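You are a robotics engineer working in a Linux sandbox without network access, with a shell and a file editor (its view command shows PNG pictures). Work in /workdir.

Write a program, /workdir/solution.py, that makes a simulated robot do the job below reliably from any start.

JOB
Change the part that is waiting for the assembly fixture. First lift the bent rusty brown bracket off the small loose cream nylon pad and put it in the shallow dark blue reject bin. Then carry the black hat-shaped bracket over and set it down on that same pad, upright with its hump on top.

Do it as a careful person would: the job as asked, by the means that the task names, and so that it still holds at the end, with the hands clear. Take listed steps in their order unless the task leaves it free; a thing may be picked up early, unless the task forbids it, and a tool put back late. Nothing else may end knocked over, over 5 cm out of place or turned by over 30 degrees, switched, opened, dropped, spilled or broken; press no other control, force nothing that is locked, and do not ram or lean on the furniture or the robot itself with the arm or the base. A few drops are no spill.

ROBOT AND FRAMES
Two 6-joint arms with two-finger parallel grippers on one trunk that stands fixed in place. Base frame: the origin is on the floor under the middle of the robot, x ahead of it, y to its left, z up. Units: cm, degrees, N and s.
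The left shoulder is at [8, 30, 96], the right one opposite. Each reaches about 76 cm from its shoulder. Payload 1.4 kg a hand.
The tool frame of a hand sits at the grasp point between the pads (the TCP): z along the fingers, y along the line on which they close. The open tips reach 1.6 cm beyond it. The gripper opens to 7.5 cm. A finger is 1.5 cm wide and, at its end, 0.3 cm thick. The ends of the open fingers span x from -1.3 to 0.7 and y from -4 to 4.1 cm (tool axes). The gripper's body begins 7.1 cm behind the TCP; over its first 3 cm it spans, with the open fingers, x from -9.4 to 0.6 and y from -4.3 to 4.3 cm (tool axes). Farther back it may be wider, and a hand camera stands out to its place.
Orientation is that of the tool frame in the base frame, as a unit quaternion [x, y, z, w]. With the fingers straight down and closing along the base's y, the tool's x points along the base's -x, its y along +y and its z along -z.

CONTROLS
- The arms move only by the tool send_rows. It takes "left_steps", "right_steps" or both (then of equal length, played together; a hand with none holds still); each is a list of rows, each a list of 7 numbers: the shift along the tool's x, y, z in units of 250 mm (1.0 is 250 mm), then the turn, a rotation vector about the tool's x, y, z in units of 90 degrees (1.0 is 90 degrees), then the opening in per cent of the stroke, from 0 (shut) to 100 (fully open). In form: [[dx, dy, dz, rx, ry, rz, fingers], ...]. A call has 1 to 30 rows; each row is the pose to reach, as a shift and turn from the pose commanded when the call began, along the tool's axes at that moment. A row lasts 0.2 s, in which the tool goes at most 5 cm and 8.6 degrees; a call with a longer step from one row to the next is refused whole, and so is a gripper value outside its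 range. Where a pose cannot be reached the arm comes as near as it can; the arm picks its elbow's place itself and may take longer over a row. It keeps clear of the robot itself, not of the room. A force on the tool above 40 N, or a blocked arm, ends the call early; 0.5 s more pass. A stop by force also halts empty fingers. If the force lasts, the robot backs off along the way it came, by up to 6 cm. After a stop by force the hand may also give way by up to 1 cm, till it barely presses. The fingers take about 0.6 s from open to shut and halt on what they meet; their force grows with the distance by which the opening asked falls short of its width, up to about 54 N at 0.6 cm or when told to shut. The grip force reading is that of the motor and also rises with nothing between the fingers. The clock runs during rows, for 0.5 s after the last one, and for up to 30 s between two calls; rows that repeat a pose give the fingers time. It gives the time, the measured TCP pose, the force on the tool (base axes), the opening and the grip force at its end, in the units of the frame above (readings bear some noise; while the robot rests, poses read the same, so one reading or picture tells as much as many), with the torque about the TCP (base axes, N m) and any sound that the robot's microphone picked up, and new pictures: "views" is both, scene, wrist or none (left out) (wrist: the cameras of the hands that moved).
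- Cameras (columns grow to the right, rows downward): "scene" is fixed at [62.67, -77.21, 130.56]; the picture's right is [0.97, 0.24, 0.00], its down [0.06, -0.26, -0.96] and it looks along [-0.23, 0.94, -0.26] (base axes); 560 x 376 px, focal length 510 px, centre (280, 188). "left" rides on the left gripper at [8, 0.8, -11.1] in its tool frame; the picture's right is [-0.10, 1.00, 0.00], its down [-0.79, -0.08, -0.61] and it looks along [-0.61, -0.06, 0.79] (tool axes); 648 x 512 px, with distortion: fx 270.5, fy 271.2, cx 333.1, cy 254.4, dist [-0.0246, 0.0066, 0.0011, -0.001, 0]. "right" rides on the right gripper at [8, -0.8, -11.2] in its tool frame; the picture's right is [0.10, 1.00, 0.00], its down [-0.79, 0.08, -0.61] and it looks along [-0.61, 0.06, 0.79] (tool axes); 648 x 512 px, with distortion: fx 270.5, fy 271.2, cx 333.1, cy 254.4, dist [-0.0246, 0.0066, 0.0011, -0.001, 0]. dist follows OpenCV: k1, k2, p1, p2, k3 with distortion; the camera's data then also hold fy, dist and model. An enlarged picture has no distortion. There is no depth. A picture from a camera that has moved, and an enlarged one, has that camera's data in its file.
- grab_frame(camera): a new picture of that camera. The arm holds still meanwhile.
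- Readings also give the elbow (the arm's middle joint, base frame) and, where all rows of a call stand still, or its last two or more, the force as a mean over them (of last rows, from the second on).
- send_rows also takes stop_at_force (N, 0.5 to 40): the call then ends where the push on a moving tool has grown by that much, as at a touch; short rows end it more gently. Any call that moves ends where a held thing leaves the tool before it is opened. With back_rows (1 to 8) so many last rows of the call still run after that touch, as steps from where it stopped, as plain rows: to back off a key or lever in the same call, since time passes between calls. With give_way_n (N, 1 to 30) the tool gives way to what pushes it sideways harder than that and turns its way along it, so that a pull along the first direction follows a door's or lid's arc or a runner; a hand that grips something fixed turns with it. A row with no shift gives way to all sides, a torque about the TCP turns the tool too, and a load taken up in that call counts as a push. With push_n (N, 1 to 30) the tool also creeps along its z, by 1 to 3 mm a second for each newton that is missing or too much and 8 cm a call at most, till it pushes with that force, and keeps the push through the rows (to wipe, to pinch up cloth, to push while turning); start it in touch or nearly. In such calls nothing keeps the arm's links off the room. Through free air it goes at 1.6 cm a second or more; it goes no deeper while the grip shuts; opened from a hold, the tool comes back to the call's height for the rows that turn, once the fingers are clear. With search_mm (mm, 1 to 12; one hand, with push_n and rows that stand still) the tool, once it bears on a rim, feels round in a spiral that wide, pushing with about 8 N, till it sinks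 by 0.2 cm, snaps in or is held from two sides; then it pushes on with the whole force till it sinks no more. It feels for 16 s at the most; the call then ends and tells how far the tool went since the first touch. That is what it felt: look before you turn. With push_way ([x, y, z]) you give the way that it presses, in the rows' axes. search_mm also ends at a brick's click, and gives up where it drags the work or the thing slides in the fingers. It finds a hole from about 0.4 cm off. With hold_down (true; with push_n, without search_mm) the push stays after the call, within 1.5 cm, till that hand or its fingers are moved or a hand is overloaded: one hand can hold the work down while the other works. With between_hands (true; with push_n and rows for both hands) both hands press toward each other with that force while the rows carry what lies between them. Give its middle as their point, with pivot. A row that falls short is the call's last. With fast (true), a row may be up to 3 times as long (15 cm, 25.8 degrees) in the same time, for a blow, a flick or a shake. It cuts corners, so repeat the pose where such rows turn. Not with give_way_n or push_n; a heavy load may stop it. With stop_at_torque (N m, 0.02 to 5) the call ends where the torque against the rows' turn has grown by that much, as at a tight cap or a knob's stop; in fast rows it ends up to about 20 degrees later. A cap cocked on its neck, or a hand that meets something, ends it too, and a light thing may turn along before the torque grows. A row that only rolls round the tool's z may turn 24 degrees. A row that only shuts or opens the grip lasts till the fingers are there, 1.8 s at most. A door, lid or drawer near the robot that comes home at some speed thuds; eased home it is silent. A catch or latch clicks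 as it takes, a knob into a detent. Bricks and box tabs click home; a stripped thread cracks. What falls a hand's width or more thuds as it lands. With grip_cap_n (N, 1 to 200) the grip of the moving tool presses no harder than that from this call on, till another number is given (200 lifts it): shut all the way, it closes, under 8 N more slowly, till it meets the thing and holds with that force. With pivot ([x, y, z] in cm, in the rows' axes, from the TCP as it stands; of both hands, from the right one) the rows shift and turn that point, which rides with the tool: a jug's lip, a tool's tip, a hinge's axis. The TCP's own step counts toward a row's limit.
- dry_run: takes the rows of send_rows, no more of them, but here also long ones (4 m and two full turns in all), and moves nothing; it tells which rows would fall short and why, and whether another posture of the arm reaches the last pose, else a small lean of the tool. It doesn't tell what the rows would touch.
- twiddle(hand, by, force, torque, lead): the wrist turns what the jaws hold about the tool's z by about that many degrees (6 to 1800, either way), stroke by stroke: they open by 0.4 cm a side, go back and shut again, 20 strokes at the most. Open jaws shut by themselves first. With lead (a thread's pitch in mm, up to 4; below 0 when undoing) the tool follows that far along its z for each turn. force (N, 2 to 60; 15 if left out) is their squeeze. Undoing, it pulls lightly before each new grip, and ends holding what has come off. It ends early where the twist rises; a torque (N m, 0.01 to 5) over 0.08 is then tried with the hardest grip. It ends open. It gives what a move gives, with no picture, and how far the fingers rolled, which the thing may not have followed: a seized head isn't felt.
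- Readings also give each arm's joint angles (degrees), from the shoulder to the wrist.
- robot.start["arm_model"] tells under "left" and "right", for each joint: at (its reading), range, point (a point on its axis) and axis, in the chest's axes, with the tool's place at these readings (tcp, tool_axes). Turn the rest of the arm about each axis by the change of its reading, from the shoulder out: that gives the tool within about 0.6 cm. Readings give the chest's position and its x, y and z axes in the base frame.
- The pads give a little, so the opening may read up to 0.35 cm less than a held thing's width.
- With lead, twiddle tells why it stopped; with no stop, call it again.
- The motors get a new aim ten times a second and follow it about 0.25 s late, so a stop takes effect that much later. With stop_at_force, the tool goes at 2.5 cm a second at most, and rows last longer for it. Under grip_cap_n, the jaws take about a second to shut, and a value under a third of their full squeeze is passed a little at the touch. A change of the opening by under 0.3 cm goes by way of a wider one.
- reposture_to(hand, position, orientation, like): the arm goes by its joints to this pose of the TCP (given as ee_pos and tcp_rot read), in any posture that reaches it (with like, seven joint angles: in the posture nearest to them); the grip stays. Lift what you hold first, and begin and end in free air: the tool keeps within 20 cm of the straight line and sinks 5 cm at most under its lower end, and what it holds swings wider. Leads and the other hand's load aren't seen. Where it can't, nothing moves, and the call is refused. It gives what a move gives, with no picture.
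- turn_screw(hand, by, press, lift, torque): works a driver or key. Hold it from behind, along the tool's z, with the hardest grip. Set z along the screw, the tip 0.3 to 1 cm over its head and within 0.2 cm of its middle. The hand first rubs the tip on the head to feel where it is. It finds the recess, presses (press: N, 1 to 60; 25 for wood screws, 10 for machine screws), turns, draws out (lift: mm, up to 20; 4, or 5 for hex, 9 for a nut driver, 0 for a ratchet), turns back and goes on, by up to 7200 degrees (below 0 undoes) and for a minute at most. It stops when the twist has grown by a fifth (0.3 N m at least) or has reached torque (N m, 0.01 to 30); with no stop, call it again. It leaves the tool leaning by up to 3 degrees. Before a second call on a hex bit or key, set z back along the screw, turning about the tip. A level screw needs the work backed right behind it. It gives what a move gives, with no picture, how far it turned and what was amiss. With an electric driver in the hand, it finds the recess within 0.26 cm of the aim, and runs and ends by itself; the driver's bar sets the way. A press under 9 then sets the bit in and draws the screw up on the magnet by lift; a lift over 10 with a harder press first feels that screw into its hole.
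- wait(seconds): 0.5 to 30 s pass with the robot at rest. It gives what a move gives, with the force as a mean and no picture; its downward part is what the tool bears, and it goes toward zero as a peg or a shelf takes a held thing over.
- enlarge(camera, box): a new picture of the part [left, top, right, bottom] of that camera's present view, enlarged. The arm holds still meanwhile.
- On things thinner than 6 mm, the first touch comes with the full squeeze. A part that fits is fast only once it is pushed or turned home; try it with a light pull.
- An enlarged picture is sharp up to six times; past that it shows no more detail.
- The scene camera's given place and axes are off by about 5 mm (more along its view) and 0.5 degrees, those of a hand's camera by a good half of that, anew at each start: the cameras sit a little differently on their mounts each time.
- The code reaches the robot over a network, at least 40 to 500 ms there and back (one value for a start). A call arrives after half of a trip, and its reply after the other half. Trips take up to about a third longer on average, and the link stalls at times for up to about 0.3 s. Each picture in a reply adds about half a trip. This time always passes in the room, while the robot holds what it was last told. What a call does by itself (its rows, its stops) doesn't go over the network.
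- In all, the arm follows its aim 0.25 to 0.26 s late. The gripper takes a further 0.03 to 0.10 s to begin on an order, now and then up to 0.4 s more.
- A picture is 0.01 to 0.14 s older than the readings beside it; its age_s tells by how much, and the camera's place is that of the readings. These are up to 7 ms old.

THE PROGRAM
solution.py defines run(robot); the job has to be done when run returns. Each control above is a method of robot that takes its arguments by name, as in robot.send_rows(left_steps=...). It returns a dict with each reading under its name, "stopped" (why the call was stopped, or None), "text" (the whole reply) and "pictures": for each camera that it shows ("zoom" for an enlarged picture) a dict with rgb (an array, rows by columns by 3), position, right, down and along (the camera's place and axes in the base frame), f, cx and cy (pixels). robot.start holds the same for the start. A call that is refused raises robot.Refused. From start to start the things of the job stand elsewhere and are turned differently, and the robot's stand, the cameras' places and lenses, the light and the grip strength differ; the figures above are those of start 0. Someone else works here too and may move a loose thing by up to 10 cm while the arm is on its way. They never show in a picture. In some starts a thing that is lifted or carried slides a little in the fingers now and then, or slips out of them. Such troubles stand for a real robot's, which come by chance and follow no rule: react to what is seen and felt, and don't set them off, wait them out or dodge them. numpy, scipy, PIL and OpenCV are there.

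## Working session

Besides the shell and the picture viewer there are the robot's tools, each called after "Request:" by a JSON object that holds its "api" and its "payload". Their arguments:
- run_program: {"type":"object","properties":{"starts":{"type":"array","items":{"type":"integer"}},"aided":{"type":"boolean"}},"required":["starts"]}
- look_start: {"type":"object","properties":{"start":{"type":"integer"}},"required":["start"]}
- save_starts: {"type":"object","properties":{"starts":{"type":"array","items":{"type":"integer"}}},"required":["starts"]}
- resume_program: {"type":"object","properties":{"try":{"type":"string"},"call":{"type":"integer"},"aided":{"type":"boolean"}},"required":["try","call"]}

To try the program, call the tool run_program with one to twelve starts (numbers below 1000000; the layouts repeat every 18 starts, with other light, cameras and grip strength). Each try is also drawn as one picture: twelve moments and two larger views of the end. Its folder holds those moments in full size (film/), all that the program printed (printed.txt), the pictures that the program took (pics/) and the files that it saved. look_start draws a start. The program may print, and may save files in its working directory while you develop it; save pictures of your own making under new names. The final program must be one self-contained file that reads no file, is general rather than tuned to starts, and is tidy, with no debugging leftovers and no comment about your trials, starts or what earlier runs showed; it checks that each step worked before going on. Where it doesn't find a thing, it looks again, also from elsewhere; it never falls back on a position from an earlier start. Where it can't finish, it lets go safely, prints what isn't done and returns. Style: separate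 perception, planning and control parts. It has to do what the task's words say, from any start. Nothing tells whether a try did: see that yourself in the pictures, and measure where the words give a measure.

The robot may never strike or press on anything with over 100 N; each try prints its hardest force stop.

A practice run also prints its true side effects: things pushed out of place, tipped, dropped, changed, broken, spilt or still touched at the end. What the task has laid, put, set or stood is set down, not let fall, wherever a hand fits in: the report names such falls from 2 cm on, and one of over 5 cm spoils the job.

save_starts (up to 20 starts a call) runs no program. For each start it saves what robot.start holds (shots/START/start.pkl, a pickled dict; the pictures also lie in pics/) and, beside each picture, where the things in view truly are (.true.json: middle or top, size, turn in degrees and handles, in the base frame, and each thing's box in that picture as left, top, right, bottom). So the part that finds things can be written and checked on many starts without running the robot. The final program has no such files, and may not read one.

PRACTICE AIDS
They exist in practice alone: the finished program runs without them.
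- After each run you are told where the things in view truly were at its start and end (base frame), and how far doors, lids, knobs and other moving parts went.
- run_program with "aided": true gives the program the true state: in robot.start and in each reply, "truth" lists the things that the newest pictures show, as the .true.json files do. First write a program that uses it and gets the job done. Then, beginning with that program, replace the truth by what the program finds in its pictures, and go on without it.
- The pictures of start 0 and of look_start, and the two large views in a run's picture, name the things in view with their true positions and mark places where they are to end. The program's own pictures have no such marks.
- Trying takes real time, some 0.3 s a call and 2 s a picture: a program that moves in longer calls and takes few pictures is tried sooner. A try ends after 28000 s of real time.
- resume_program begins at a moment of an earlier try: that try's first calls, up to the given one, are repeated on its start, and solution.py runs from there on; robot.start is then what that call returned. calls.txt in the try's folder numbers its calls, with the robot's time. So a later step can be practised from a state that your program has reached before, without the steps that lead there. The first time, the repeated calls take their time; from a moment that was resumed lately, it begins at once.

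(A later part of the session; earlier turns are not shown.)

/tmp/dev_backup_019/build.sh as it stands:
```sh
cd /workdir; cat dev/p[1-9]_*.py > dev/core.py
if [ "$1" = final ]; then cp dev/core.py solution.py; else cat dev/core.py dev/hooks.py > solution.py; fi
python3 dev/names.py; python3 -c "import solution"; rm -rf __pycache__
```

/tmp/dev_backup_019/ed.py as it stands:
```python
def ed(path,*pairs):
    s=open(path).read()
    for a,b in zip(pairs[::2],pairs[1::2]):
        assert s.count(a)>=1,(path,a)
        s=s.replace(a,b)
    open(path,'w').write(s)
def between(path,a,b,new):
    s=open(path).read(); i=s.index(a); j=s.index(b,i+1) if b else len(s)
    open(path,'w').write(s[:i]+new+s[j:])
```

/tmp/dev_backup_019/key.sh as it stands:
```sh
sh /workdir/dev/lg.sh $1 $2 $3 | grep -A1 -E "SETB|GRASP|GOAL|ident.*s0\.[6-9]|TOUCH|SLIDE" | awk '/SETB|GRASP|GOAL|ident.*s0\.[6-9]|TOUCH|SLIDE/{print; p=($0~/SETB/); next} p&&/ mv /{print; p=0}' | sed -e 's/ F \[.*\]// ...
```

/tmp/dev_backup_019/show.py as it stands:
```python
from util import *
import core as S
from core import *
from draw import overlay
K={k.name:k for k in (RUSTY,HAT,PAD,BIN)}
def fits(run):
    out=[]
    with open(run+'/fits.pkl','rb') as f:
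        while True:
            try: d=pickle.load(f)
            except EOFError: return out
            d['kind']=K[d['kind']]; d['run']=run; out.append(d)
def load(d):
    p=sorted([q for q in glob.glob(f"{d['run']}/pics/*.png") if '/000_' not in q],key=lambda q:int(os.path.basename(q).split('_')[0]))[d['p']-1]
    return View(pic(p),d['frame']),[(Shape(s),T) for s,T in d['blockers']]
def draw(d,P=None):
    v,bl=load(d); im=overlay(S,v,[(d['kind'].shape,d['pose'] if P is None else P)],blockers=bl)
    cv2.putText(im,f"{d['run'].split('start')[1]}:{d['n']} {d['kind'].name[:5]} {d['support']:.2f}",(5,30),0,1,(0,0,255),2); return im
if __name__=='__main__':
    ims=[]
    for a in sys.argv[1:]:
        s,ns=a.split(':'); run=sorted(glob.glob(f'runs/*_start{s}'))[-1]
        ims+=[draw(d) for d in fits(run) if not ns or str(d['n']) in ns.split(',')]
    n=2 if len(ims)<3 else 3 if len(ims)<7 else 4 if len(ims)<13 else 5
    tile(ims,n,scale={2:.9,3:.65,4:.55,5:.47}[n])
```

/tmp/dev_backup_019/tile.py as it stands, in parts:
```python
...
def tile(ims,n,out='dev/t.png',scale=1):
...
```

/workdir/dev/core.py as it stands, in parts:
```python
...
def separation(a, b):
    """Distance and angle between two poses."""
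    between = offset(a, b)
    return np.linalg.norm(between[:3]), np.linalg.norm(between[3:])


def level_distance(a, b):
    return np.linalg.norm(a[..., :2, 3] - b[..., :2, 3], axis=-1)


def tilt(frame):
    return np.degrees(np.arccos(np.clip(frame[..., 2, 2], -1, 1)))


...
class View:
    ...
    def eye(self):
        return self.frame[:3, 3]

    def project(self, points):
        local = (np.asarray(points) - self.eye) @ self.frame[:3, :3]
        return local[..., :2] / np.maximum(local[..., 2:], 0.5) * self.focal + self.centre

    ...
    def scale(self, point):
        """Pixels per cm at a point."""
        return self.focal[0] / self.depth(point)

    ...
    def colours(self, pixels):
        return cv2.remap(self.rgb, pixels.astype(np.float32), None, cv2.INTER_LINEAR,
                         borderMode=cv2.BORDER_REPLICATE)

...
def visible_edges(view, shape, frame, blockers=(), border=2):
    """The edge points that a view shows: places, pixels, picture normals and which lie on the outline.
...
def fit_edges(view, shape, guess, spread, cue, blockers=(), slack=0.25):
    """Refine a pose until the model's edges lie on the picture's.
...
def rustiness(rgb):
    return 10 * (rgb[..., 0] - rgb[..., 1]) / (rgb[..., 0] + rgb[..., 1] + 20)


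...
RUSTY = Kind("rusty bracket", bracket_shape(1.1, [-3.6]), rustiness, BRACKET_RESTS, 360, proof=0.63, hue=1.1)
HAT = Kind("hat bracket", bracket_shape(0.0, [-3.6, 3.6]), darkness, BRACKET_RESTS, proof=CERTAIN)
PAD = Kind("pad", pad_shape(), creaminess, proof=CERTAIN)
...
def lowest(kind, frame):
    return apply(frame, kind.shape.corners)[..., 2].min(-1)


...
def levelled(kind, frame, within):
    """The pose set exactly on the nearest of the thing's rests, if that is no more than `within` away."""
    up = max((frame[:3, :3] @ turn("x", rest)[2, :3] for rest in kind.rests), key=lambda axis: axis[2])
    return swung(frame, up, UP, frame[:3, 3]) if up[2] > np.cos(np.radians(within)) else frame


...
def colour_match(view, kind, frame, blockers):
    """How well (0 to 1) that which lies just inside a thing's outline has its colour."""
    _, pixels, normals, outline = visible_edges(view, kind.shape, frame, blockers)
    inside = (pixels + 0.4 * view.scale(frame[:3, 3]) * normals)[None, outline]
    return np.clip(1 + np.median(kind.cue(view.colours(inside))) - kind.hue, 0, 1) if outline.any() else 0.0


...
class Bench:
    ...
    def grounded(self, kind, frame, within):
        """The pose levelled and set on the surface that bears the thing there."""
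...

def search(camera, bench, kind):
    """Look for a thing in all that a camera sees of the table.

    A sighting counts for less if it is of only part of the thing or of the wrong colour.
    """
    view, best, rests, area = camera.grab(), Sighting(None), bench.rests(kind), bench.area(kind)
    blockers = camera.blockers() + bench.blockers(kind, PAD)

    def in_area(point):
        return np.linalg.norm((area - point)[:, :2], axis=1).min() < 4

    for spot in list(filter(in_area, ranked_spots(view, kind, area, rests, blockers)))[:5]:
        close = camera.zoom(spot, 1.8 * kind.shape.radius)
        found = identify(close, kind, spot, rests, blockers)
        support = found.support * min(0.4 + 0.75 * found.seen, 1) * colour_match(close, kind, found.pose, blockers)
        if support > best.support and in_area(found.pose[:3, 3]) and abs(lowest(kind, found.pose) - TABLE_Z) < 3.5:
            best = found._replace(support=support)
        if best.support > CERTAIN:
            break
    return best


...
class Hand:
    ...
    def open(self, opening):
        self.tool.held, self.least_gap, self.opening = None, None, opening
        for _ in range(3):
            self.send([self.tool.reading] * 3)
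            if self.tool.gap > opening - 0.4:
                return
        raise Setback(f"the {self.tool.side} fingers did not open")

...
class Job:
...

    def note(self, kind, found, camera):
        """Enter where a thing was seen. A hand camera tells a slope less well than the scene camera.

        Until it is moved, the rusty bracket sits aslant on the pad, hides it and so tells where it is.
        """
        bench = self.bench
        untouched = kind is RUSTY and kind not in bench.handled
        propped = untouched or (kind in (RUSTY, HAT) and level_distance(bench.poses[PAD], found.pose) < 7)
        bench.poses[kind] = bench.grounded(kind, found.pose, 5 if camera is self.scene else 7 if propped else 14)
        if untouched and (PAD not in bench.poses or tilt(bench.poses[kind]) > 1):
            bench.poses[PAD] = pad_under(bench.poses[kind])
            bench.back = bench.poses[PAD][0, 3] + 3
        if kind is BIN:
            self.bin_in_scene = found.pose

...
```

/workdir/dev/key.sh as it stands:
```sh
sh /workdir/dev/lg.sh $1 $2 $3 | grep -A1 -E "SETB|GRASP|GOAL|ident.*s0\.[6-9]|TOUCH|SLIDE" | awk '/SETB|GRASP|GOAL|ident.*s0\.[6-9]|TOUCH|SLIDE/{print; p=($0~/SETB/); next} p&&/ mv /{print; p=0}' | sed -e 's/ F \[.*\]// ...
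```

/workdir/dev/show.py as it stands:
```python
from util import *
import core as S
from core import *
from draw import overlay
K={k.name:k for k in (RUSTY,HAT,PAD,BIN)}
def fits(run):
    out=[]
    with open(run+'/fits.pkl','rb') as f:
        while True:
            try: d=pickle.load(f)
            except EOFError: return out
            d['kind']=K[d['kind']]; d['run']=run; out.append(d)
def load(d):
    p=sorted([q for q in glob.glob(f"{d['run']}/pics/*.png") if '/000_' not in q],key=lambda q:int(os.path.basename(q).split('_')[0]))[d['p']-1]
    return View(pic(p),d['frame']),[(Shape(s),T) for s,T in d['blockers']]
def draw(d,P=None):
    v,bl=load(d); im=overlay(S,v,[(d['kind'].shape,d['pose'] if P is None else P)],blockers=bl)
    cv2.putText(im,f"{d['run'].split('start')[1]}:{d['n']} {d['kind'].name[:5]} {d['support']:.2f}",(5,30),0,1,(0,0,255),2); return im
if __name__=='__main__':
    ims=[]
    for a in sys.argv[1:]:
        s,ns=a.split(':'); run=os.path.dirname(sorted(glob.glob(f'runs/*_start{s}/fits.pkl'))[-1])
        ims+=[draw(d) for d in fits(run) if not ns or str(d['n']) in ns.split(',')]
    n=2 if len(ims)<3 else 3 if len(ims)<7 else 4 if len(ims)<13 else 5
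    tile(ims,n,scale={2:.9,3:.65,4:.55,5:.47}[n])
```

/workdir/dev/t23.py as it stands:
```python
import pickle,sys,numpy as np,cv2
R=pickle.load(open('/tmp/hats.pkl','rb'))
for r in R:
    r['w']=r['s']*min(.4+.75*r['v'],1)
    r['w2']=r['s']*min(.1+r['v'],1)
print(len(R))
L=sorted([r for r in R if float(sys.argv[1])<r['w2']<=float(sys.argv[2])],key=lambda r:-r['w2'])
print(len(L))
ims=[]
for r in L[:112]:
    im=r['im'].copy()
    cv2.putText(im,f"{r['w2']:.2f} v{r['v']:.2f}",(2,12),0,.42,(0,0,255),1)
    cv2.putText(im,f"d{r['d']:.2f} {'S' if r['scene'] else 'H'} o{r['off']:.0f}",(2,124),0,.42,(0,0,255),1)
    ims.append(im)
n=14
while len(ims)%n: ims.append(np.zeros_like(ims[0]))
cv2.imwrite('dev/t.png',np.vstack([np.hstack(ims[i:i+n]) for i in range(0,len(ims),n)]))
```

View /workdir/dev/t.png

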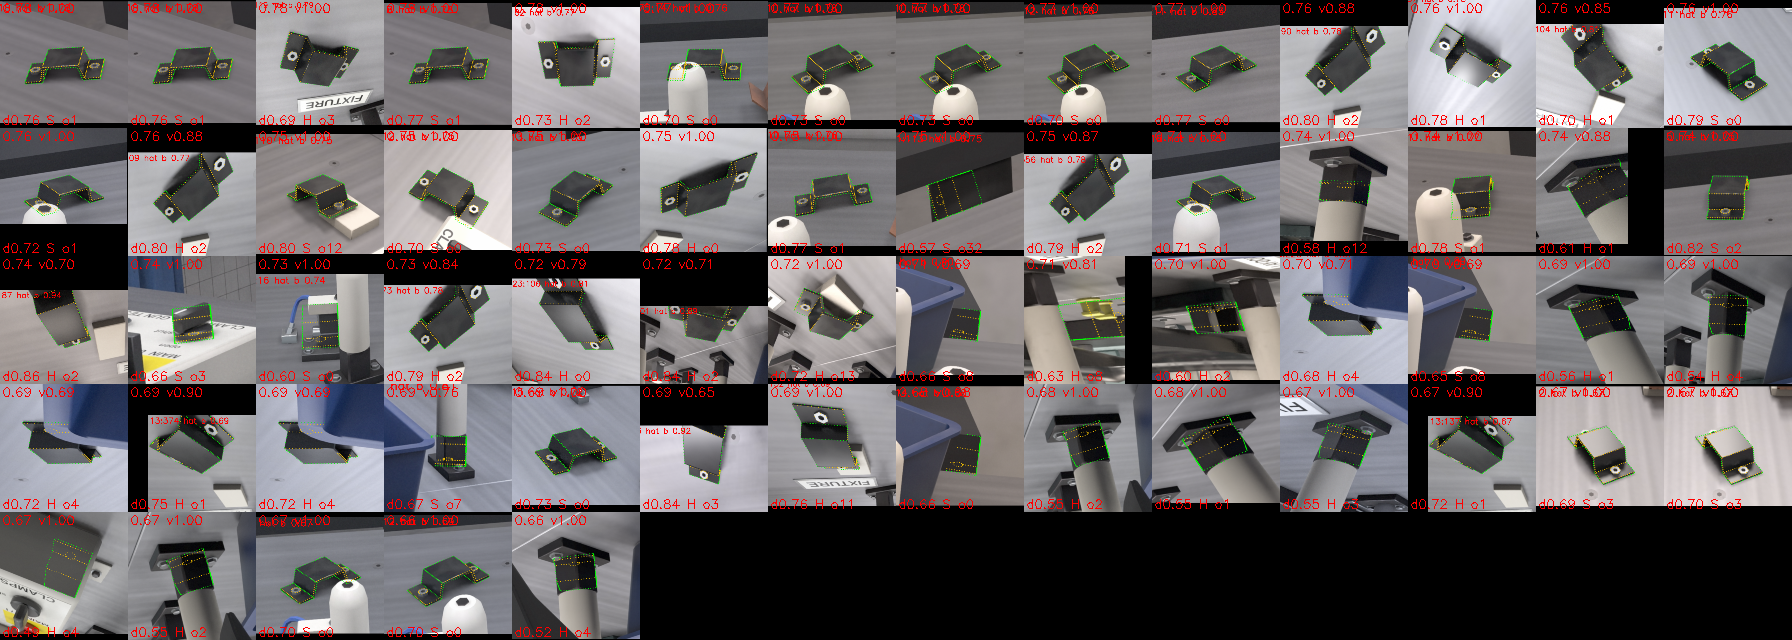

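```bash
cd /workdir && sed -i "s/r\['w2'\]=r\['s'\]\*min(.1+r\['v'\],1)/r['w2']=(r['s']+3*r['d'])\/4*min(.4+.65*r['v'],1)/; s/o{r\['off'\]:.0f}/z{r['low']:.0f}/" dev/t23.py && python3 dev/t23.py 0.6 0.77
```

```text
396
81
```

View /workdir/dev/t.png

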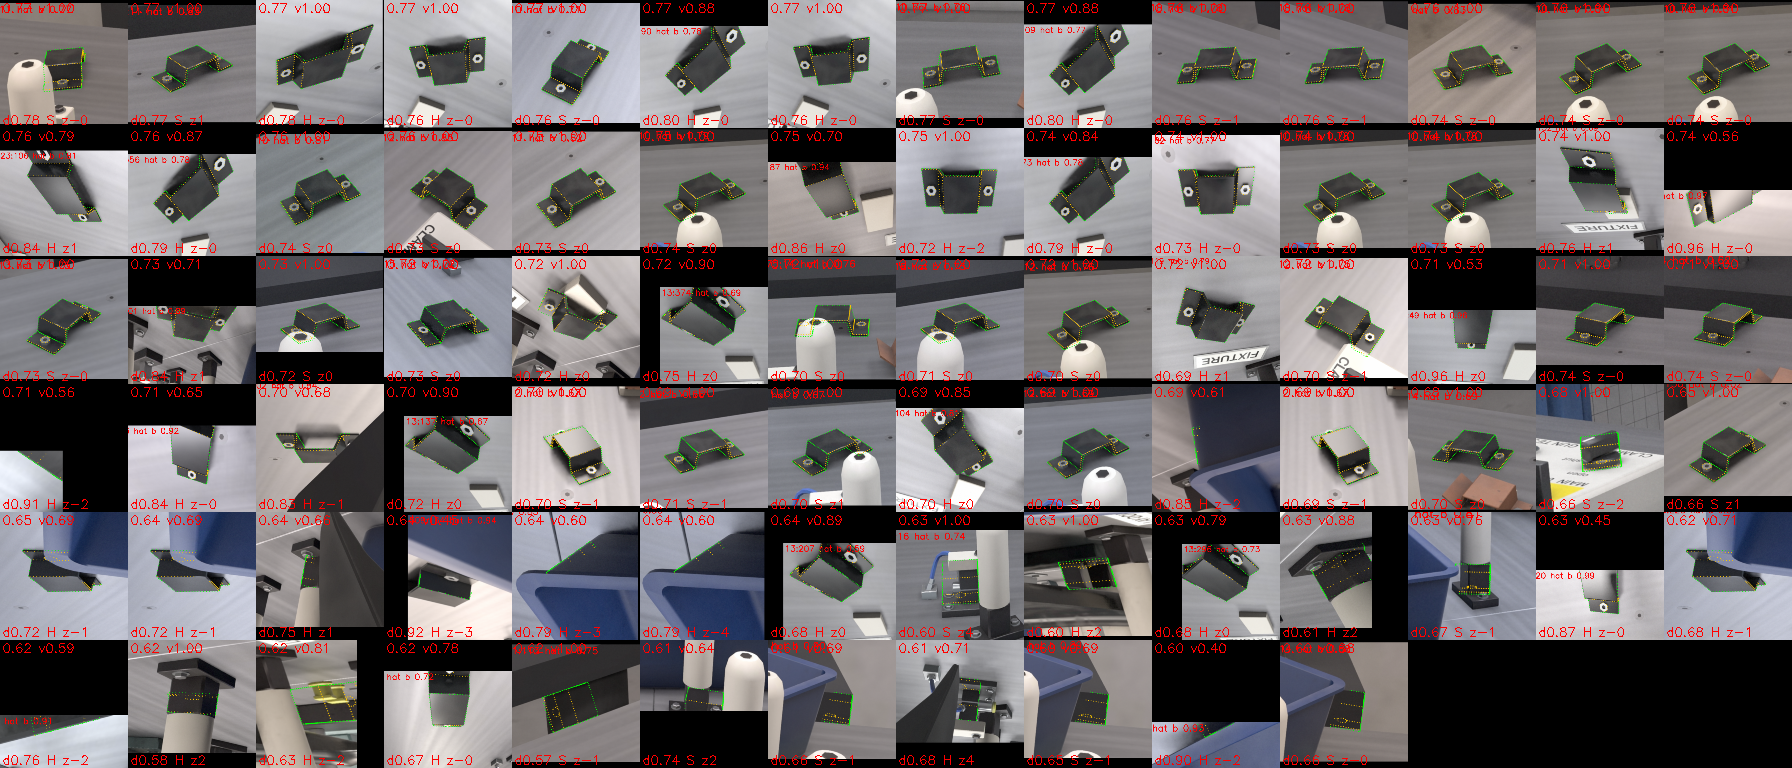

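```bash
cd /workdir && python3 - <<'E'
import sys; sys.path.insert(0,'dev')
from ed import *
ed('dev/p4_state.py',
'''def search(camera, bench, kind):
    """Look for a thing in all that a camera sees of the table.

    A sighting counts for less if it is of only part of the thing or of the wrong colour.
    """
''','''def weighted_support(view, kind, found, blockers):
    """A sighting counts for less if it is of only part of the thing or of the wrong colour.

    The fixture is full of dark outlines, so the hat has to show more of itself, and its inner edges too.
    """
    if kind is HAT:
        return (0.3 * found.support + 0.82 * found.detail) * min(0.25 + 0.8 * found.seen, 1)
    return found.support * min(0.4 + 0.75 * found.seen, 1) * colour_match(view, kind, found.pose, blockers)


def search(camera, bench, kind):
    """Look for a thing in all that a camera sees of the table."""
''',
'''        support = found.support * min(0.4 + 0.75 * found.seen, 1) * colour_match(close, kind, found.pose, blockers)
''','''        support = weighted_support(close, kind, found, blockers)
''')
between('dev/p7_job.py','    def note(self','        if untouched and (PAD','''    def note(self, kind, found, camera):
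        """Enter where a thing was seen. If it may lie aslant, only a slope that the camera leaves in doubt is removed.

        Until it is moved, the rusty bracket sits aslant on the pad, hides it and so tells where it is.
        """
        bench, doubt = self.bench, 45
        untouched = kind is RUSTY and kind not in bench.handled
        if untouched or kind in bench.handled:
            propped = untouched or level_distance(bench.poses[PAD], found.pose) < 7
            doubt = 5 if camera is self.scene else 7 if propped else 14
        bench.poses[kind] = bench.grounded(kind, found.pose, doubt)
''')
E
sh dev/build.sh; awk 'length>120' dev/core.py; ls dev/t1.py dev/t2.py; head -50 dev/t2.py; cat dev/util.py
```

```text
dev/t1.py
dev/t2.py
from shapefit import *
import time
np.set_printoptions(suppress=True,linewidth=200)
def true_pose(T,k):
    key={'rusty bracket':'rusty','hat bracket':'hat','pad':'pad','reject bin':'bin'}[k.name]
    t=[t for t in T if key in t['name']][0]; P=shift(*t['centre'])@turn('z',t['yaw']+(90 if k is PAD else 0))
    return P@turn('y',-10.6) if k is RUSTY else P
def err(k,P,Q):
    o=min((offset(P@turn('z',a),Q) for a in range(0,360,k.period)),key=lambda o:np.linalg.norm(o[3:])); return f'{o[:3].round(1)} {np.linalg.norm(o[3:]):.0f}'
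if __name__=='__main__':
  for run in sorted(glob.glob('runs/007*')):
    z=zooms(run); T=calls(run)[0][2]['truth']; out=[]; t0=time.time()
    for k,(cam,v,_,last) in zip((RUSTY,HAT,BIN),z):
        P=true_pose(T,k); f=identify(v,k,P[:3,3]+(1,1,0)); out.append(f'{err(k,P,f.pose)} s{f.support:.2f}')
    for cam,v,_,last in z[3:]:
        tool=pose(Rotation.from_quat(last[cam+'_tcp_rot']).as_matrix(),last[cam+'_ee_pos']); v.frame=inverse(tool)@v.frame
        F=finger_offset(v,7.5); out.append('none' if F is None else str(F[:3,3].round(2)))
    print(run[-2:],' | '.join(out),round(time.time()-t0,1))
import json,cv2,numpy as np,pickle,glob,os,sys
sys.path.insert(0,'/workdir/dev')
from tile import tile
def pic(path):
    c=json.load(open(path[:-4]+'.json'))
    c={k:(np.array(v) if isinstance(v,list) else v) for k,v in c.items()}
    c['rgb']=cv2.imread(path)[:,:,::-1].copy(); return c
def calls(run):
    out=[]
    with open(run+'/calls.pkl','rb') as f:
        while True:
            try: out.append(pickle.load(f))
            except EOFError: return out
```

Request:
{"api": "run_program", "payload": {"starts": [320,321,322,323,324,325,326,327,328,329,330,331]}}

```text
start 320: the program ran to its end; ended at 168 s after 113 calls; force stops 0; side effects: none; picture: runs/037_start320/film.png
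truly, at the start (base frame, cm): bent rusty bracket middle [53.0, 5.0, 91.9], turned -90.0 degrees; blue reject bin middle [46.8, 42.8, 95.0], turned -169.0 degrees; black hat bracket middle [42.7, -10.8, 91.1], turned 177.0 degrees; spare nylon rest pad middle [53.0, 4.8, 90.7], turned -90.0 degrees
truly, at the end (base frame, cm): bent rusty bracket middle [46.8, 38.4, 91.5], turned -79.0 degrees; blue reject bin middle [46.8, 42.8, 95.0], turned -169.0 degrees; black hat bracket middle [53.1, 4.9, 92.5], turned 148.0 degrees; spare nylon rest pad middle [53.0, 4.8, 90.7], turned -90.0 degrees; fixture clamp switch middle [63.3, -49.0, 98.8], turned to 0.0 degrees (shut 0.0, open 90.0)
truly, parts that move: front left clamp arm turns from 0 (shut) to 115 (open) degrees: 115 at the start, 115 to 115 on the way, 115 at the end; fixture clamp switch turns from 0 (shut) to 90 (open) degrees: 0 at the start, 0 to 0 on the way, 0 at the end
Done: the rusty bracket is in the reject bin and the hat bracket stands on the pad.

start 321: the program ran to its end; ended at 192 s after 117 calls; force stops 0; side effects: none; picture: runs/037_start321/film.png
truly, at the start (base frame, cm): bent rusty bracket middle [58.0, 1.6, 91.9], turned -90.0 degrees; blue reject bin middle [46.9, 26.8, 95.0], turned -171.0 degrees; black hat bracket middle [53.2, -24.9, 91.1], turned 83.0 degrees; spare nylon rest pad middle [58.0, 1.4, 90.7], turned -90.0 degrees
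truly, at the end (base frame, cm): bent rusty bracket middle [48.1, 22.5, 91.5], turned -63.0 degrees; blue reject bin middle [46.9, 26.8, 95.0], turned -171.0 degrees; black hat bracket middle [58.2, 0.8, 92.5], turned 32.0 degrees; spare nylon rest pad middle [57.9, 1.0, 90.7], turned -90.0 degrees
truly, parts that move: fixture clamp switch turns from 0 (shut) to 90 (open) degrees: 0 at the start, 0 to 0 on the way, 0 at the end; main switch turns from 0 (shut) to 90 (open) degrees: 90 at the start, 90 to 90 on the way, 90 at the end; front right clamp arm turns from 0 (shut) to 115 (open) degrees: 115 at the start, 115 to 115 on the way, 115 at the end; far clamp switch turns from 0 (shut) to 90 (open) degrees: 90 at the start, 90 to 90 on the way, 90 at the end
Done: the rusty bracket is in the reject bin and the hat bracket stands on the pad.

start 322: the program ran to its end; ended at 201 s after 117 calls; force stops 0; side effects: none; picture: runs/037_start322/film.png
truly, at the start (base frame, cm): bent rusty bracket middle [53.0, -7.2, 91.9], turned -90.0 degrees; blue reject bin middle [43.4, 24.4, 95.0], turned 8.0 degrees; black hat bracket middle [36.3, -19.8, 91.1], turned -14.0 degrees; spare nylon rest pad middle [53.0, -7.4, 90.7], turned -90.0 degrees; fixture clamp switch middle [63.3, -49.0, 98.8], turned to 0.0 degrees (shut 0.0, open 90.0); gun test button middle [63.3, -59.0, 98.3], slid to -0.0 (shut 0.0, open 0.4)
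truly, at the end (base frame, cm): bent rusty bracket middle [42.9, 29.2, 91.5], turned 79.0 degrees; blue reject bin middle [43.4, 24.4, 95.0], turned 8.0 degrees; black hat bracket middle [52.8, -7.5, 92.5], turned -32.0 degrees; spare nylon rest pad middle [52.9, -7.6, 90.7], turned -90.0 degrees; fixture clamp switch middle [63.3, -49.0, 98.8], turned to 0.0 degrees (shut 0.0, open 90.0)
truly, parts that move: fixture clamp switch turns from 0 (shut) to 90 (open) degrees: 0 at the start, 0 to 0 on the way, 0 at the end; gun test button slides from 0 (shut) to 4 (open) mm: -0 at the start, -0 to -0 on the way, -0 at the end; main switch turns from 0 (shut) to 90 (open) degrees: 90 at the start, 90 to 90 on the way, 90 at the end
Done: the rusty bracket is in the reject bin and the hat bracket stands on the pad.

start 323: the program ran to its end; ended at 364 s after 189 calls; force stops 0; side effects: none; picture: runs/037_start323/film.png
truly, at the start (base frame, cm): bent rusty bracket middle [68.0, -16.6, 91.9], turned -90.0 degrees; blue reject bin middle [57.8, 16.2, 95.0], turned 178.0 degrees; black hat bracket middle [59.8, -30.9, 91.1], turned 113.0 degrees; spare nylon rest pad middle [68.0, -16.8, 90.7], turned -90.0 degrees
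truly, at the end (base frame, cm): blue reject bin middle [60.5, 9.6, 95.0], turned 178.0 degrees; black hat bracket middle [67.9, -16.7, 92.5], turned -151.0 degrees; spare nylon rest pad middle [68.0, -16.9, 90.7], turned -85.0 degrees
truly, parts that move: main switch turns from 0 (shut) to 90 (open) degrees: 90 at the start, 90 to 90 on the way, 90 at the end; front right clamp arm turns from 0 (shut) to 115 (open) degrees: 115 at the start, 115 to 115 on the way, 115 at the end; fixture clamp switch turns from 0 (shut) to 90 (open) degrees: 0 at the start, 0 to 0 on the way, 0 at the end; front left clamp arm turns from 0 (shut) to 115 (open) degrees: 115 at the start, 115 to 115 on the way, 115 at the end; gun test button slides from 0 (shut) to 4 (open) mm: -0 at the start, -0 to -0 on the way, -0 at the end; far clamp switch turns from 0 (shut) to 90 (open) degrees: 90 at the start, 90 to 90 on the way, 90 at the end
Looking again: the rusty bracket has slipped.
Looking again: the hat bracket has slipped.
Done: the rusty bracket is in the reject bin and the hat bracket stands on the pad.

start 324: the program ran to its end; ended at 187 s after 108 calls; force stops 0; side effects: none; picture: runs/037_start324/film.png
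truly, at the start (base frame, cm): bent rusty bracket middle [58.0, 14.8, 91.9], turned -90.0 degrees; blue reject bin middle [48.7, 49.7, 95.0], turned -25.0 degrees; black hat bracket middle [54.2, -9.8, 91.1], turned 64.0 degrees; spare nylon rest pad middle [58.0, 14.6, 90.7], turned -90.0 degrees
truly, at the end (base frame, cm): bent rusty bracket middle [49.9, 54.1, 91.5], turned 66.0 degrees; blue reject bin middle [48.7, 49.7, 95.0], turned -25.0 degrees; black hat bracket middle [58.3, 15.1, 92.5], turned 42.0 degrees; spare nylon rest pad middle [57.9, 14.8, 90.7], turned -90.0 degrees
truly, parts that move: front left clamp arm turns from 0 (shut) to 115 (open) degrees: 115 at the start, 115 to 115 on the way, 115 at the end; fixture clamp switch turns from 0 (shut) to 90 (open) degrees: 0 at the start, 0 to 0 on the way, 0 at the end; main switch turns from 0 (shut) to 90 (open) degrees: 90 at the start, 90 to 90 on the way, 90 at the end; gun test button slides from 0 (shut) to 4 (open) mm: -0 at the start, -0 to -0 on the way, -0 at the end
Done: the rusty bracket is in the reject bin and the hat bracket stands on the pad.

start 325: the program ran to its end; ended at 214 s after 134 calls; force stops 0; side effects: none; picture: runs/037_start325/film.png
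truly, at the start (base frame, cm): bent rusty bracket middle [58.0, 13.1, 91.9], turned -90.0 degrees; blue reject bin middle [48.9, 42.3, 95.0], turned -18.0 degrees; black hat bracket middle [58.1, 2.2, 91.1], turned -10.0 degrees; spare nylon rest pad middle [58.0, 12.9, 90.7], turned -90.0 degrees
truly, at the end (base frame, cm): bent rusty bracket middle [48.2, 38.5, 91.5], turned -90.0 degrees; blue reject bin middle [48.9, 42.3, 95.0], turned -18.0 degrees; black hat bracket middle [58.3, 12.9, 92.5], turned -28.0 degrees; spare nylon rest pad middle [58.0, 12.9, 90.7], turned -90.0 degrees
truly, parts that move: front left clamp arm turns from 0 (shut) to 115 (open) degrees: 115 at the start, 115 to 115 on the way, 115 at the end
Looking again: the rusty bracket has slipped.
Done: the rusty bracket is in the reject bin and the hat bracket stands on the pad.

start 326: the program ran to its end; ended at 199 s after 123 calls; force stops 0; side effects: none; picture: runs/037_start326/film.png
truly, at the start (base frame, cm): bent rusty bracket middle [63.0, -13.3, 91.9], turned -90.0 degrees; blue reject bin middle [52.7, 15.2, 95.0], turned -11.0 degrees; black hat bracket middle [50.6, -19.0, 91.1], turned 58.0 degrees; spare nylon rest pad middle [63.0, -13.5, 90.7], turned -90.0 degrees
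truly, at the end (base frame, cm): bent rusty bracket middle [49.3, 10.9, 91.5], turned 178.0 degrees; blue reject bin middle [52.7, 15.2, 95.0], turned -11.0 degrees; black hat bracket middle [63.3, -13.3, 92.5], turned 34.0 degrees; spare nylon rest pad middle [63.0, -13.4, 90.7], turned -90.0 degrees
truly, parts that move: front left clamp arm turns from 0 (shut) to 115 (open) degrees: 115 at the start, 115 to 115 on the way, 115 at the end
Done: the rusty bracket is in the reject bin and the hat bracket stands on the pad.

start 327: the program ran to its end; ended at 330 s after 173 calls; force stops 0; side effects: none; picture: runs/037_start327/film.png
truly, at the start (base frame, cm): bent rusty bracket middle [68.0, -16.9, 91.9], turned -90.0 degrees; blue reject bin middle [60.6, 13.2, 95.0], turned -9.0 degrees; black hat bracket middle [58.2, -23.9, 91.1], turned -89.0 degrees; spare nylon rest pad middle [68.0, -17.1, 90.7], turned -90.0 degrees
truly, at the end (base frame, cm): bent rusty bracket middle [61.5, 9.2, 91.5], turned -81.0 degrees; blue reject bin middle [60.6, 13.2, 95.0], turned -9.0 degrees; black hat bracket middle [68.0, -17.5, 92.5], turned -48.0 degrees; spare nylon rest pad middle [67.8, -17.1, 90.7], turned -90.0 degrees
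truly, parts that move: front left clamp arm turns from 0 (shut) to 115 (open) degrees: 115 at the start, 115 to 115 on the way, 115 at the end
Looking again: the rusty bracket has slipped.
Looking again: the hat bracket has slipped.
Done: the rusty bracket is in the reject bin and the hat bracket stands on the pad.

start 328: the program ran to its end; ended at 242 s after 143 calls; force stops 0; side effects: none; picture: runs/037_start328/film.png
truly, at the start (base frame, cm): bent rusty bracket middle [58.0, -5.0, 91.9], turned -90.0 degrees; blue reject bin middle [49.2, 24.0, 95.0], turned 167.0 degrees; black hat bracket middle [51.0, -32.8, 91.1], turned -68.0 degrees; spare nylon rest pad middle [58.0, -5.2, 90.7], turned -90.0 degrees
truly, at the end (base frame, cm): bent rusty bracket middle [50.0, 19.5, 91.5], turned -86.0 degrees; blue reject bin middle [49.2, 24.0, 95.0], turned 167.0 degrees; black hat bracket middle [58.7, -5.3, 92.5], turned 36.0 degrees; spare nylon rest pad middle [57.9, -5.4, 90.7], turned -90.0 degrees
truly, parts that move: front left clamp arm turns from 0 (shut) to 115 (open) degrees: 115 at the start, 115 to 115 on the way, 115 at the end; fixture clamp switch turns from 0 (shut) to 90 (open) degrees: 0 at the start, 0 to 0 on the way, 0 at the end; main switch turns from 0 (shut) to 90 (open) degrees: 90 at the start, 90 to 90 on the way, 90 at the end; gun test button slides from 0 (shut) to 4 (open) mm: -0 at the start, -0 to -0 on the way, -0 at the end
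Looking again: the rusty bracket is not where it was.
Done: the rusty bracket is in the reject bin and the hat bracket stands on the pad.

start 329: the program ran to its end; ended at 229 s after 119 calls; force stops 0; side effects: none; picture: runs/037_start329/film.png
truly, at the start (base frame, cm): bent rusty bracket middle [53.0, -7.3, 91.9], turned -90.0 degrees; blue reject bin middle [47.5, 17.0, 95.0], turned 7.0 degrees; black hat bracket middle [41.9, -16.5, 91.1], turned -96.0 degrees; spare nylon rest pad middle [53.0, -7.5, 90.7], turned -90.0 degrees
truly, at the end (base frame, cm): blue reject bin middle [47.5, 17.0, 95.0], turned 7.0 degrees; black hat bracket middle [53.1, -7.6, 92.5], turned -143.0 degrees; spare nylon rest pad middle [53.0, -7.7, 90.7], turned -90.0 degrees
truly, parts that move: reset button slides from 0 (shut) to 4 (open) mm: -0 at the start, -0 to -0 on the way, -0 at the end; fixture clamp switch turns from 0 (shut) to 90 (open) degrees: 0 at the start, 0 to 0 on the way, 0 at the end; front left clamp arm turns from 0 (shut) to 115 (open) degrees: 115 at the start, 115 to 115 on the way, 115 at the end
Done: the rusty bracket is in the reject bin and the hat bracket stands on the pad.

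start 330: the program ran to its end; ended at 193 s after 122 calls; force stops 0; side effects: none; picture: runs/037_start330/film.png
truly, at the start (base frame, cm): bent rusty bracket middle [53.0, -6.1, 91.9], turned -90.0 degrees; blue reject bin middle [43.3, 26.5, 95.0], turned -13.0 degrees; black hat bracket middle [41.7, -25.2, 91.1], turned -55.0 degrees; spare nylon rest pad middle [53.0, -6.3, 90.7], turned -90.0 degrees; fixture clamp switch middle [63.3, -44.0, 98.8], turned to 0.0 degrees (shut 0.0, open 90.0); reset button middle [63.3, -64.0, 98.3], slid to -0.0 (shut 0.0, open 0.4)
truly, at the end (base frame, cm): bent rusty bracket middle [43.3, 22.0, 91.5], turned -84.0 degrees; blue reject bin middle [43.3, 26.5, 95.0], turned -13.0 degrees; black hat bracket middle [53.3, -6.4, 92.5], turned -26.0 degrees; spare nylon rest pad middle [52.9, -6.4, 90.7], turned -90.0 degrees; fixture clamp switch middle [63.3, -44.0, 98.8], turned to 0.0 degrees (shut 0.0, open 90.0)
truly, parts that move: fixture clamp switch turns from 0 (shut) to 90 (open) degrees: 0 at the start, 0 to 0 on the way, 0 at the end; reset button slides from 0 (shut) to 4 (open) mm: -0 at the start, -0 to -0 on the way, -0 at the end; main switch turns from 0 (shut) to 90 (open) degrees: 90 at the start, 90 to 90 on the way, 90 at the end; far clamp switch turns from 0 (shut) to 90 (open) degrees: 90 at the start, 90 to 90 on the way, 90 at the end; gun test button slides from 0 (shut) to 4 (open) mm: -0 at the start, -0 to -0 on the way, -0 at the end; front right clamp arm turns from 0 (shut) to 115 (open) degrees: 115 at the start, 115 to 115 on the way, 115 at the end
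Done: the rusty bracket is in the reject bin and the hat bracket stands on the pad.

start 331: the program ran to its end; ended at 191 s after 124 calls; force stops 0; side effects: none; picture: runs/037_start331/film.png
truly, at the start (base frame, cm): bent rusty bracket middle [58.0, -9.5, 91.9], turned -90.0 degrees; blue reject bin middle [51.8, 15.2, 95.0], turned -132.0 degrees; black hat bracket middle [50.6, -31.3, 91.1], turned -157.0 degrees; spare nylon rest pad middle [58.0, -9.7, 90.7], turned -90.0 degrees
truly, at the end (base frame, cm): bent rusty bracket middle [55.1, 11.6, 91.5], turned -41.0 degrees; blue reject bin middle [51.8, 15.2, 95.0], turned -131.0 degrees; black hat bracket middle [58.5, -9.8, 92.5], turned -144.0 degrees; spare nylon rest pad middle [57.9, -9.8, 90.7], turned -90.0 degrees
truly, parts that move: fixture clamp switch turns from 0 (shut) to 90 (open) degrees: 0 at the start, 0 to 0 on the way, 0 at the end; main switch turns from 0 (shut) to 90 (open) degrees: 90 at the start, 90 to 90 on the way, 90 at the end; front left clamp arm turns from 0 (shut) to 115 (open) degrees: 115 at the start, 115 to 115 on the way, 115 at the end; gun test button slides from 0 (shut) to 4 (open) mm: -0 at the start, -0 to -0 on the way, -0 at the end; far clamp switch turns from 0 (shut) to 90 (open) degrees: 90 at the start, 90 to 90 on the way, 90 at the end; reset button slides from 0 (shut) to 4 (open) mm: -0 at the start, -0 to -0 on the way, -0 at the end; front right clamp arm turns from 0 (shut) to 115 (open) degrees: 115 at the start, 115 to 115 on the way, 115 at the end
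Done: the rusty bracket is in the reject bin and the hat bracket stands on the pad.
```

```bash
cd /workdir && cat > dev/t24.py <<'E'
from show import *
ims=[]
for s in sys.argv[1:]:
    run=os.path.dirname(sorted(glob.glob(f'runs/*_start{s}/fits.pkl'))[-1])
    d=[d for d in fits(run) if d['kind'] is RUSTY][-1]; print(s,d['n'],d['pose'][:3,3].round(1)); ims.append(draw(d))
tile(ims,2,scale=.7)
E
python3 dev/t24.py 323 329; sh dev/key.sh 323 0 400 | head -50; ls runs/037_start323 runs/037_start323/film
```

```text
323 125 [62.9  9.5 91.1]
329 83 [50.  22.4 91.3]
[6 11s] identify reject bin [58 15.1 95] y179 t0 s0.86 v1.00 
[8 11s] identify rusty [68.5 -17.6 91.6] y-89 t11 s0.83 v1.00 
[10 11s] identify hat [53.2 -4.7 96.2] y4 t8 s0.87 v0.87 
[11 11s] identify hat [75.9 17.9 87.3] y174 t5 s0.85 v0.34 
[12 11s] identify hat [60.6 -32 90.8] y113 t0 s0.75 v1.00 
[13 11s] GRASP rusty right [67.7 -17.4 93.1] h1 r-11 l47 op6.2 c0.0 sp1.5 rm2.7
[17 34s] GRASP rusty right [67.7 -17.4 93.1] h1 r-11 l47 op6.2 c0.0 sp2.4 rm2.7
[25 48s] SETBACK the rusty has slipped
[25 48s] mv r 7 [67.7 -17.1 96.6] h2 r-11 l47 err [0 -0.1 1.8] 2 gap 2.99 STOP
[37 73s] identify rusty [68.5 -17.8 91.5] y-83 t11 s0.79 v1.00 
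[39 73s] identify rusty [46 3 90.8] y4 t4 s0.66 v0.46 
[40 73s] identify rusty [55.5 14.5 91.5] y-166 t171 s0.66 v0.53 
[43 92s] identify rusty [68.7 -17.5 91.6] y-82 t11 s0.60 v1.00 
[54 121s] identify rusty [68.8 -16.9 91.2] y-82 t10 s0.83 v1.00 
[55 121s] identify reject bin [60.7 8.5 95] y-1 t0 s0.87 v1.00 
[55 121s] GRASP rusty right [68.1 -18 92.6] h8 r9 l44 op7.5 c1.6 sp2.4 rm3.0
[59 136s] GRASP rusty right [68.1 -18 92.6] h8 r9 l44 op7.5 c1.6 sp2.5 rm3.0
[72 153s] GOAL None [56.6 -18.7 93.2] h-16 r10 l32 [57.6 -17.8 92.3] y-103 t16 c12.9 sp8.0 rm3.8
[75 156s] GOAL None [56.6 -18.7 93.2] h-16 r10 l33 [57.6 -17.8 92.3] y-103 t16 c11.8 sp8.6 rm3.8
[86 171s] TOUCH True above -0.39 leeway 2.5 load [58 -17.7 91.9] y-103 t14
[90 175s] GRASP rusty right [57.3 -19.6 92.5] h77 r0 l40 op6.4 c2.0 sp2.4 rm3.5
[94 192s] GRASP rusty right [57.6 -18.1 92] h77 r-0 l40 op6.4 c0.0 sp3.3 rm2.5
[104 208s] GOAL reject bin [62.1 11.9 93.2] h69 r-24 l49 [62.8 12.9 92.6] y-105 t26 c8.2 sp-0.1 rm2.0
[109 216s] GOAL reject bin [62.1 9.3 93.2] h67 r-36 l41 [62.7 9.9 92.5] y-109 t36 c7.3 sp1.2 rm1.2
[117 234s] SLIDE [0.14 -0.08 0.34] [1 1 2] s0.86 gap 4.34 tip [0.37 0 -0.51]
[122 241s] TOUCH True above -0.39 leeway 2.5 load [63.1 10 92.1] y-111 t36
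[126 247s] GRASP hat right [59.8 -32.4 92.3] h23 r0 l48 op6.2 c0.0 sp9.8 rm2.1
[130 258s] GRASP hat right [59.8 -32.4 92.3] h23 r0 l48 op6.2 c0.0 sp9.7 rm2.1
[138 273s] SETBACK the hat has slipped
[138 273s] mv r 7 [60 -32.3 95.6] h22 r-0 l48 err [-0.2 0.1 -1.6] 2 gap 3.15 STOP
[146 287s] identify hat [45.8 -24.1 91.9] y91 t13 s0.92 v0.60 
[148 287s] identify hat [60.2 -31.8 90.9] y112 t1 s0.79 v1.00 
[149 287s] GRASP hat right [59.4 -32 92.4] h22 r0 l44 op6.2 c0.0 sp9.8 rm3.1
[153 302s] GRASP hat right [59.9 -31.1 91.9] h-68 r0 l44 op6.4 c0.0 sp1.1 rm2.6
[168 325s] GOAL pad [67.8 -18.1 93.3] h21 r-1 l44 [68.6 -17.8 92.5] y-159 t0 c2.8 sp1.5 rm4.1
[173 334s] GOAL pad [67.9 -18.2 93.3] h25 r-0 l44 [68.6 -17.8 92.5] y-155 t0 c0.8 sp2.4 rm4.1
[183 349s] TOUCH True above 0.46 leeway 0.9 load [68.6 -17.9 93] y-155 t0
runs/037_start323:
calls.txt
film
film.png
fits.pkl
log.txt
pics
printed.txt
solution.py

runs/037_start323/film:
00_0s.png
01_12s.png
02_43s.png
03_60s.png
04_80s.png
05_107s.png
06_141s.png
07_169s.png
08_215s.png
09_255s.png
10_319s.png
11_364s.png
```

View /workdir/dev/t.png

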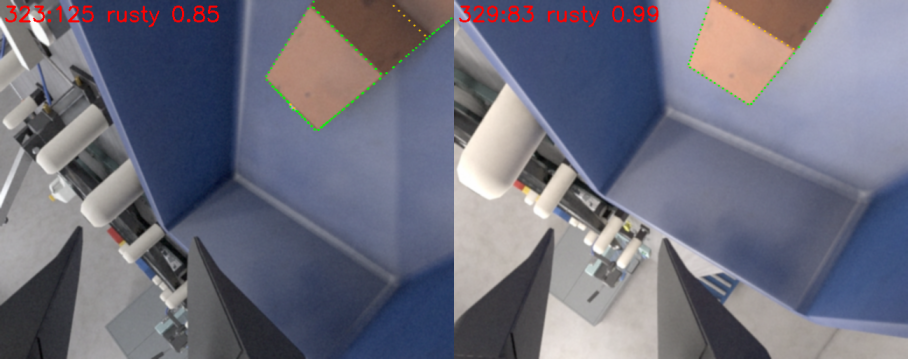

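```bash
cd /workdir && cat > dev/t25.py <<'E'
from show import *
from multiprocessing import Pool
def one(run):
    out=[]
    try: F=fits(run)
    except Exception: return out
    for i,d in enumerate(F):
        if d['name']!='identify' or d['kind'] is not RUSTY or d['support']<.5 or d['seen']<.3: continue
        try: v,bl=load(d)
        except Exception: continue
        f=fit_edges(v,RUSTY.shape,d['pose'],(1e-3,)*6,RUSTY.cue,bl,.05)
        if abs(f.support-d['support'])>.1: continue
        P=d['pose']; off=separation(P,levelled(RUSTY,P,90))[1]
        _,px,nr,ol=visible_edges(v,RUSTY.shape,P,bl)
        ins=np.median(rustiness(v.colours((px+.4*v.scale(P[:3,3])*nr)[None,ol]))); outs=np.median(rustiness(v.colours((px-.6*v.scale(P[:3,3])*nr)[None,ol])))
        im=draw(d); c=v.project(P[:3,3]); r=int(8*v.scale(P[:3,3])); M=np.array([[64/r,0,64-c[0]*64/r],[0,64/r,64-c[1]*64/r]])
        out.append(dict(run=run,n=d['n'],scene=v.eye[2]>118,s=f.support,v=f.seen,d=f.detail,off=off,ins=ins,outs=outs,low=lowest(RUSTY,P)-90,pos=P[:2,3].round(),tilt=tilt(P),im=cv2.warpAffine(im,M,(128,128),flags=cv2.INTER_AREA)))
    return out
if __name__=='__main__':
    runs=[r for r in sorted(glob.glob('runs/0*')) if int(r[5:8])>=13]
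    with Pool(2) as p: R=sum(p.map(one,runs),[])
    pickle.dump(R,open('/tmp/rust.pkl','wb')); print(len(R))
E
time python3 dev/t25.py
cat > dev/t26.py <<'E'
import pickle,sys,numpy as np,cv2
R=pickle.load(open('/tmp/rust.pkl','rb'))
for r in R:
    r['w']=r['s']*min(.4+.75*r['v'],1); r['c']=np.clip(r['ins']-.1,0,1)
L=sorted([r for r in R if r['w']*r['c']<.68 and r['ins']>.35],key=lambda r:-r['w']*r['c'])
print(len(L))
ims=[]
for r in L[:70]:
    im=r['im'].copy()
    cv2.putText(im,f"{r['w']*r['c']:.2f} w{r['w']:.2f}",(2,12),0,.42,(255,255,0),1)
    cv2.putText(im,f"{r['ins']:.2f}/{r['outs']:.2f} {'S' if r['scene'] else 'H'}",(2,124),0,.42,(0,0,255),1)
    ims.append(im)
n=14
while len(ims)%n: ims.append(np.zeros_like(ims[0]))
cv2.imwrite('dev/t.png',np.vstack([np.hstack(ims[i:i+n]) for i in range(0,len(ims),n)]))
E
python3 dev/t26.py
```

```text
394
62
real	0m19.864s
user	0m35.086s
sys	0m1.373s
```

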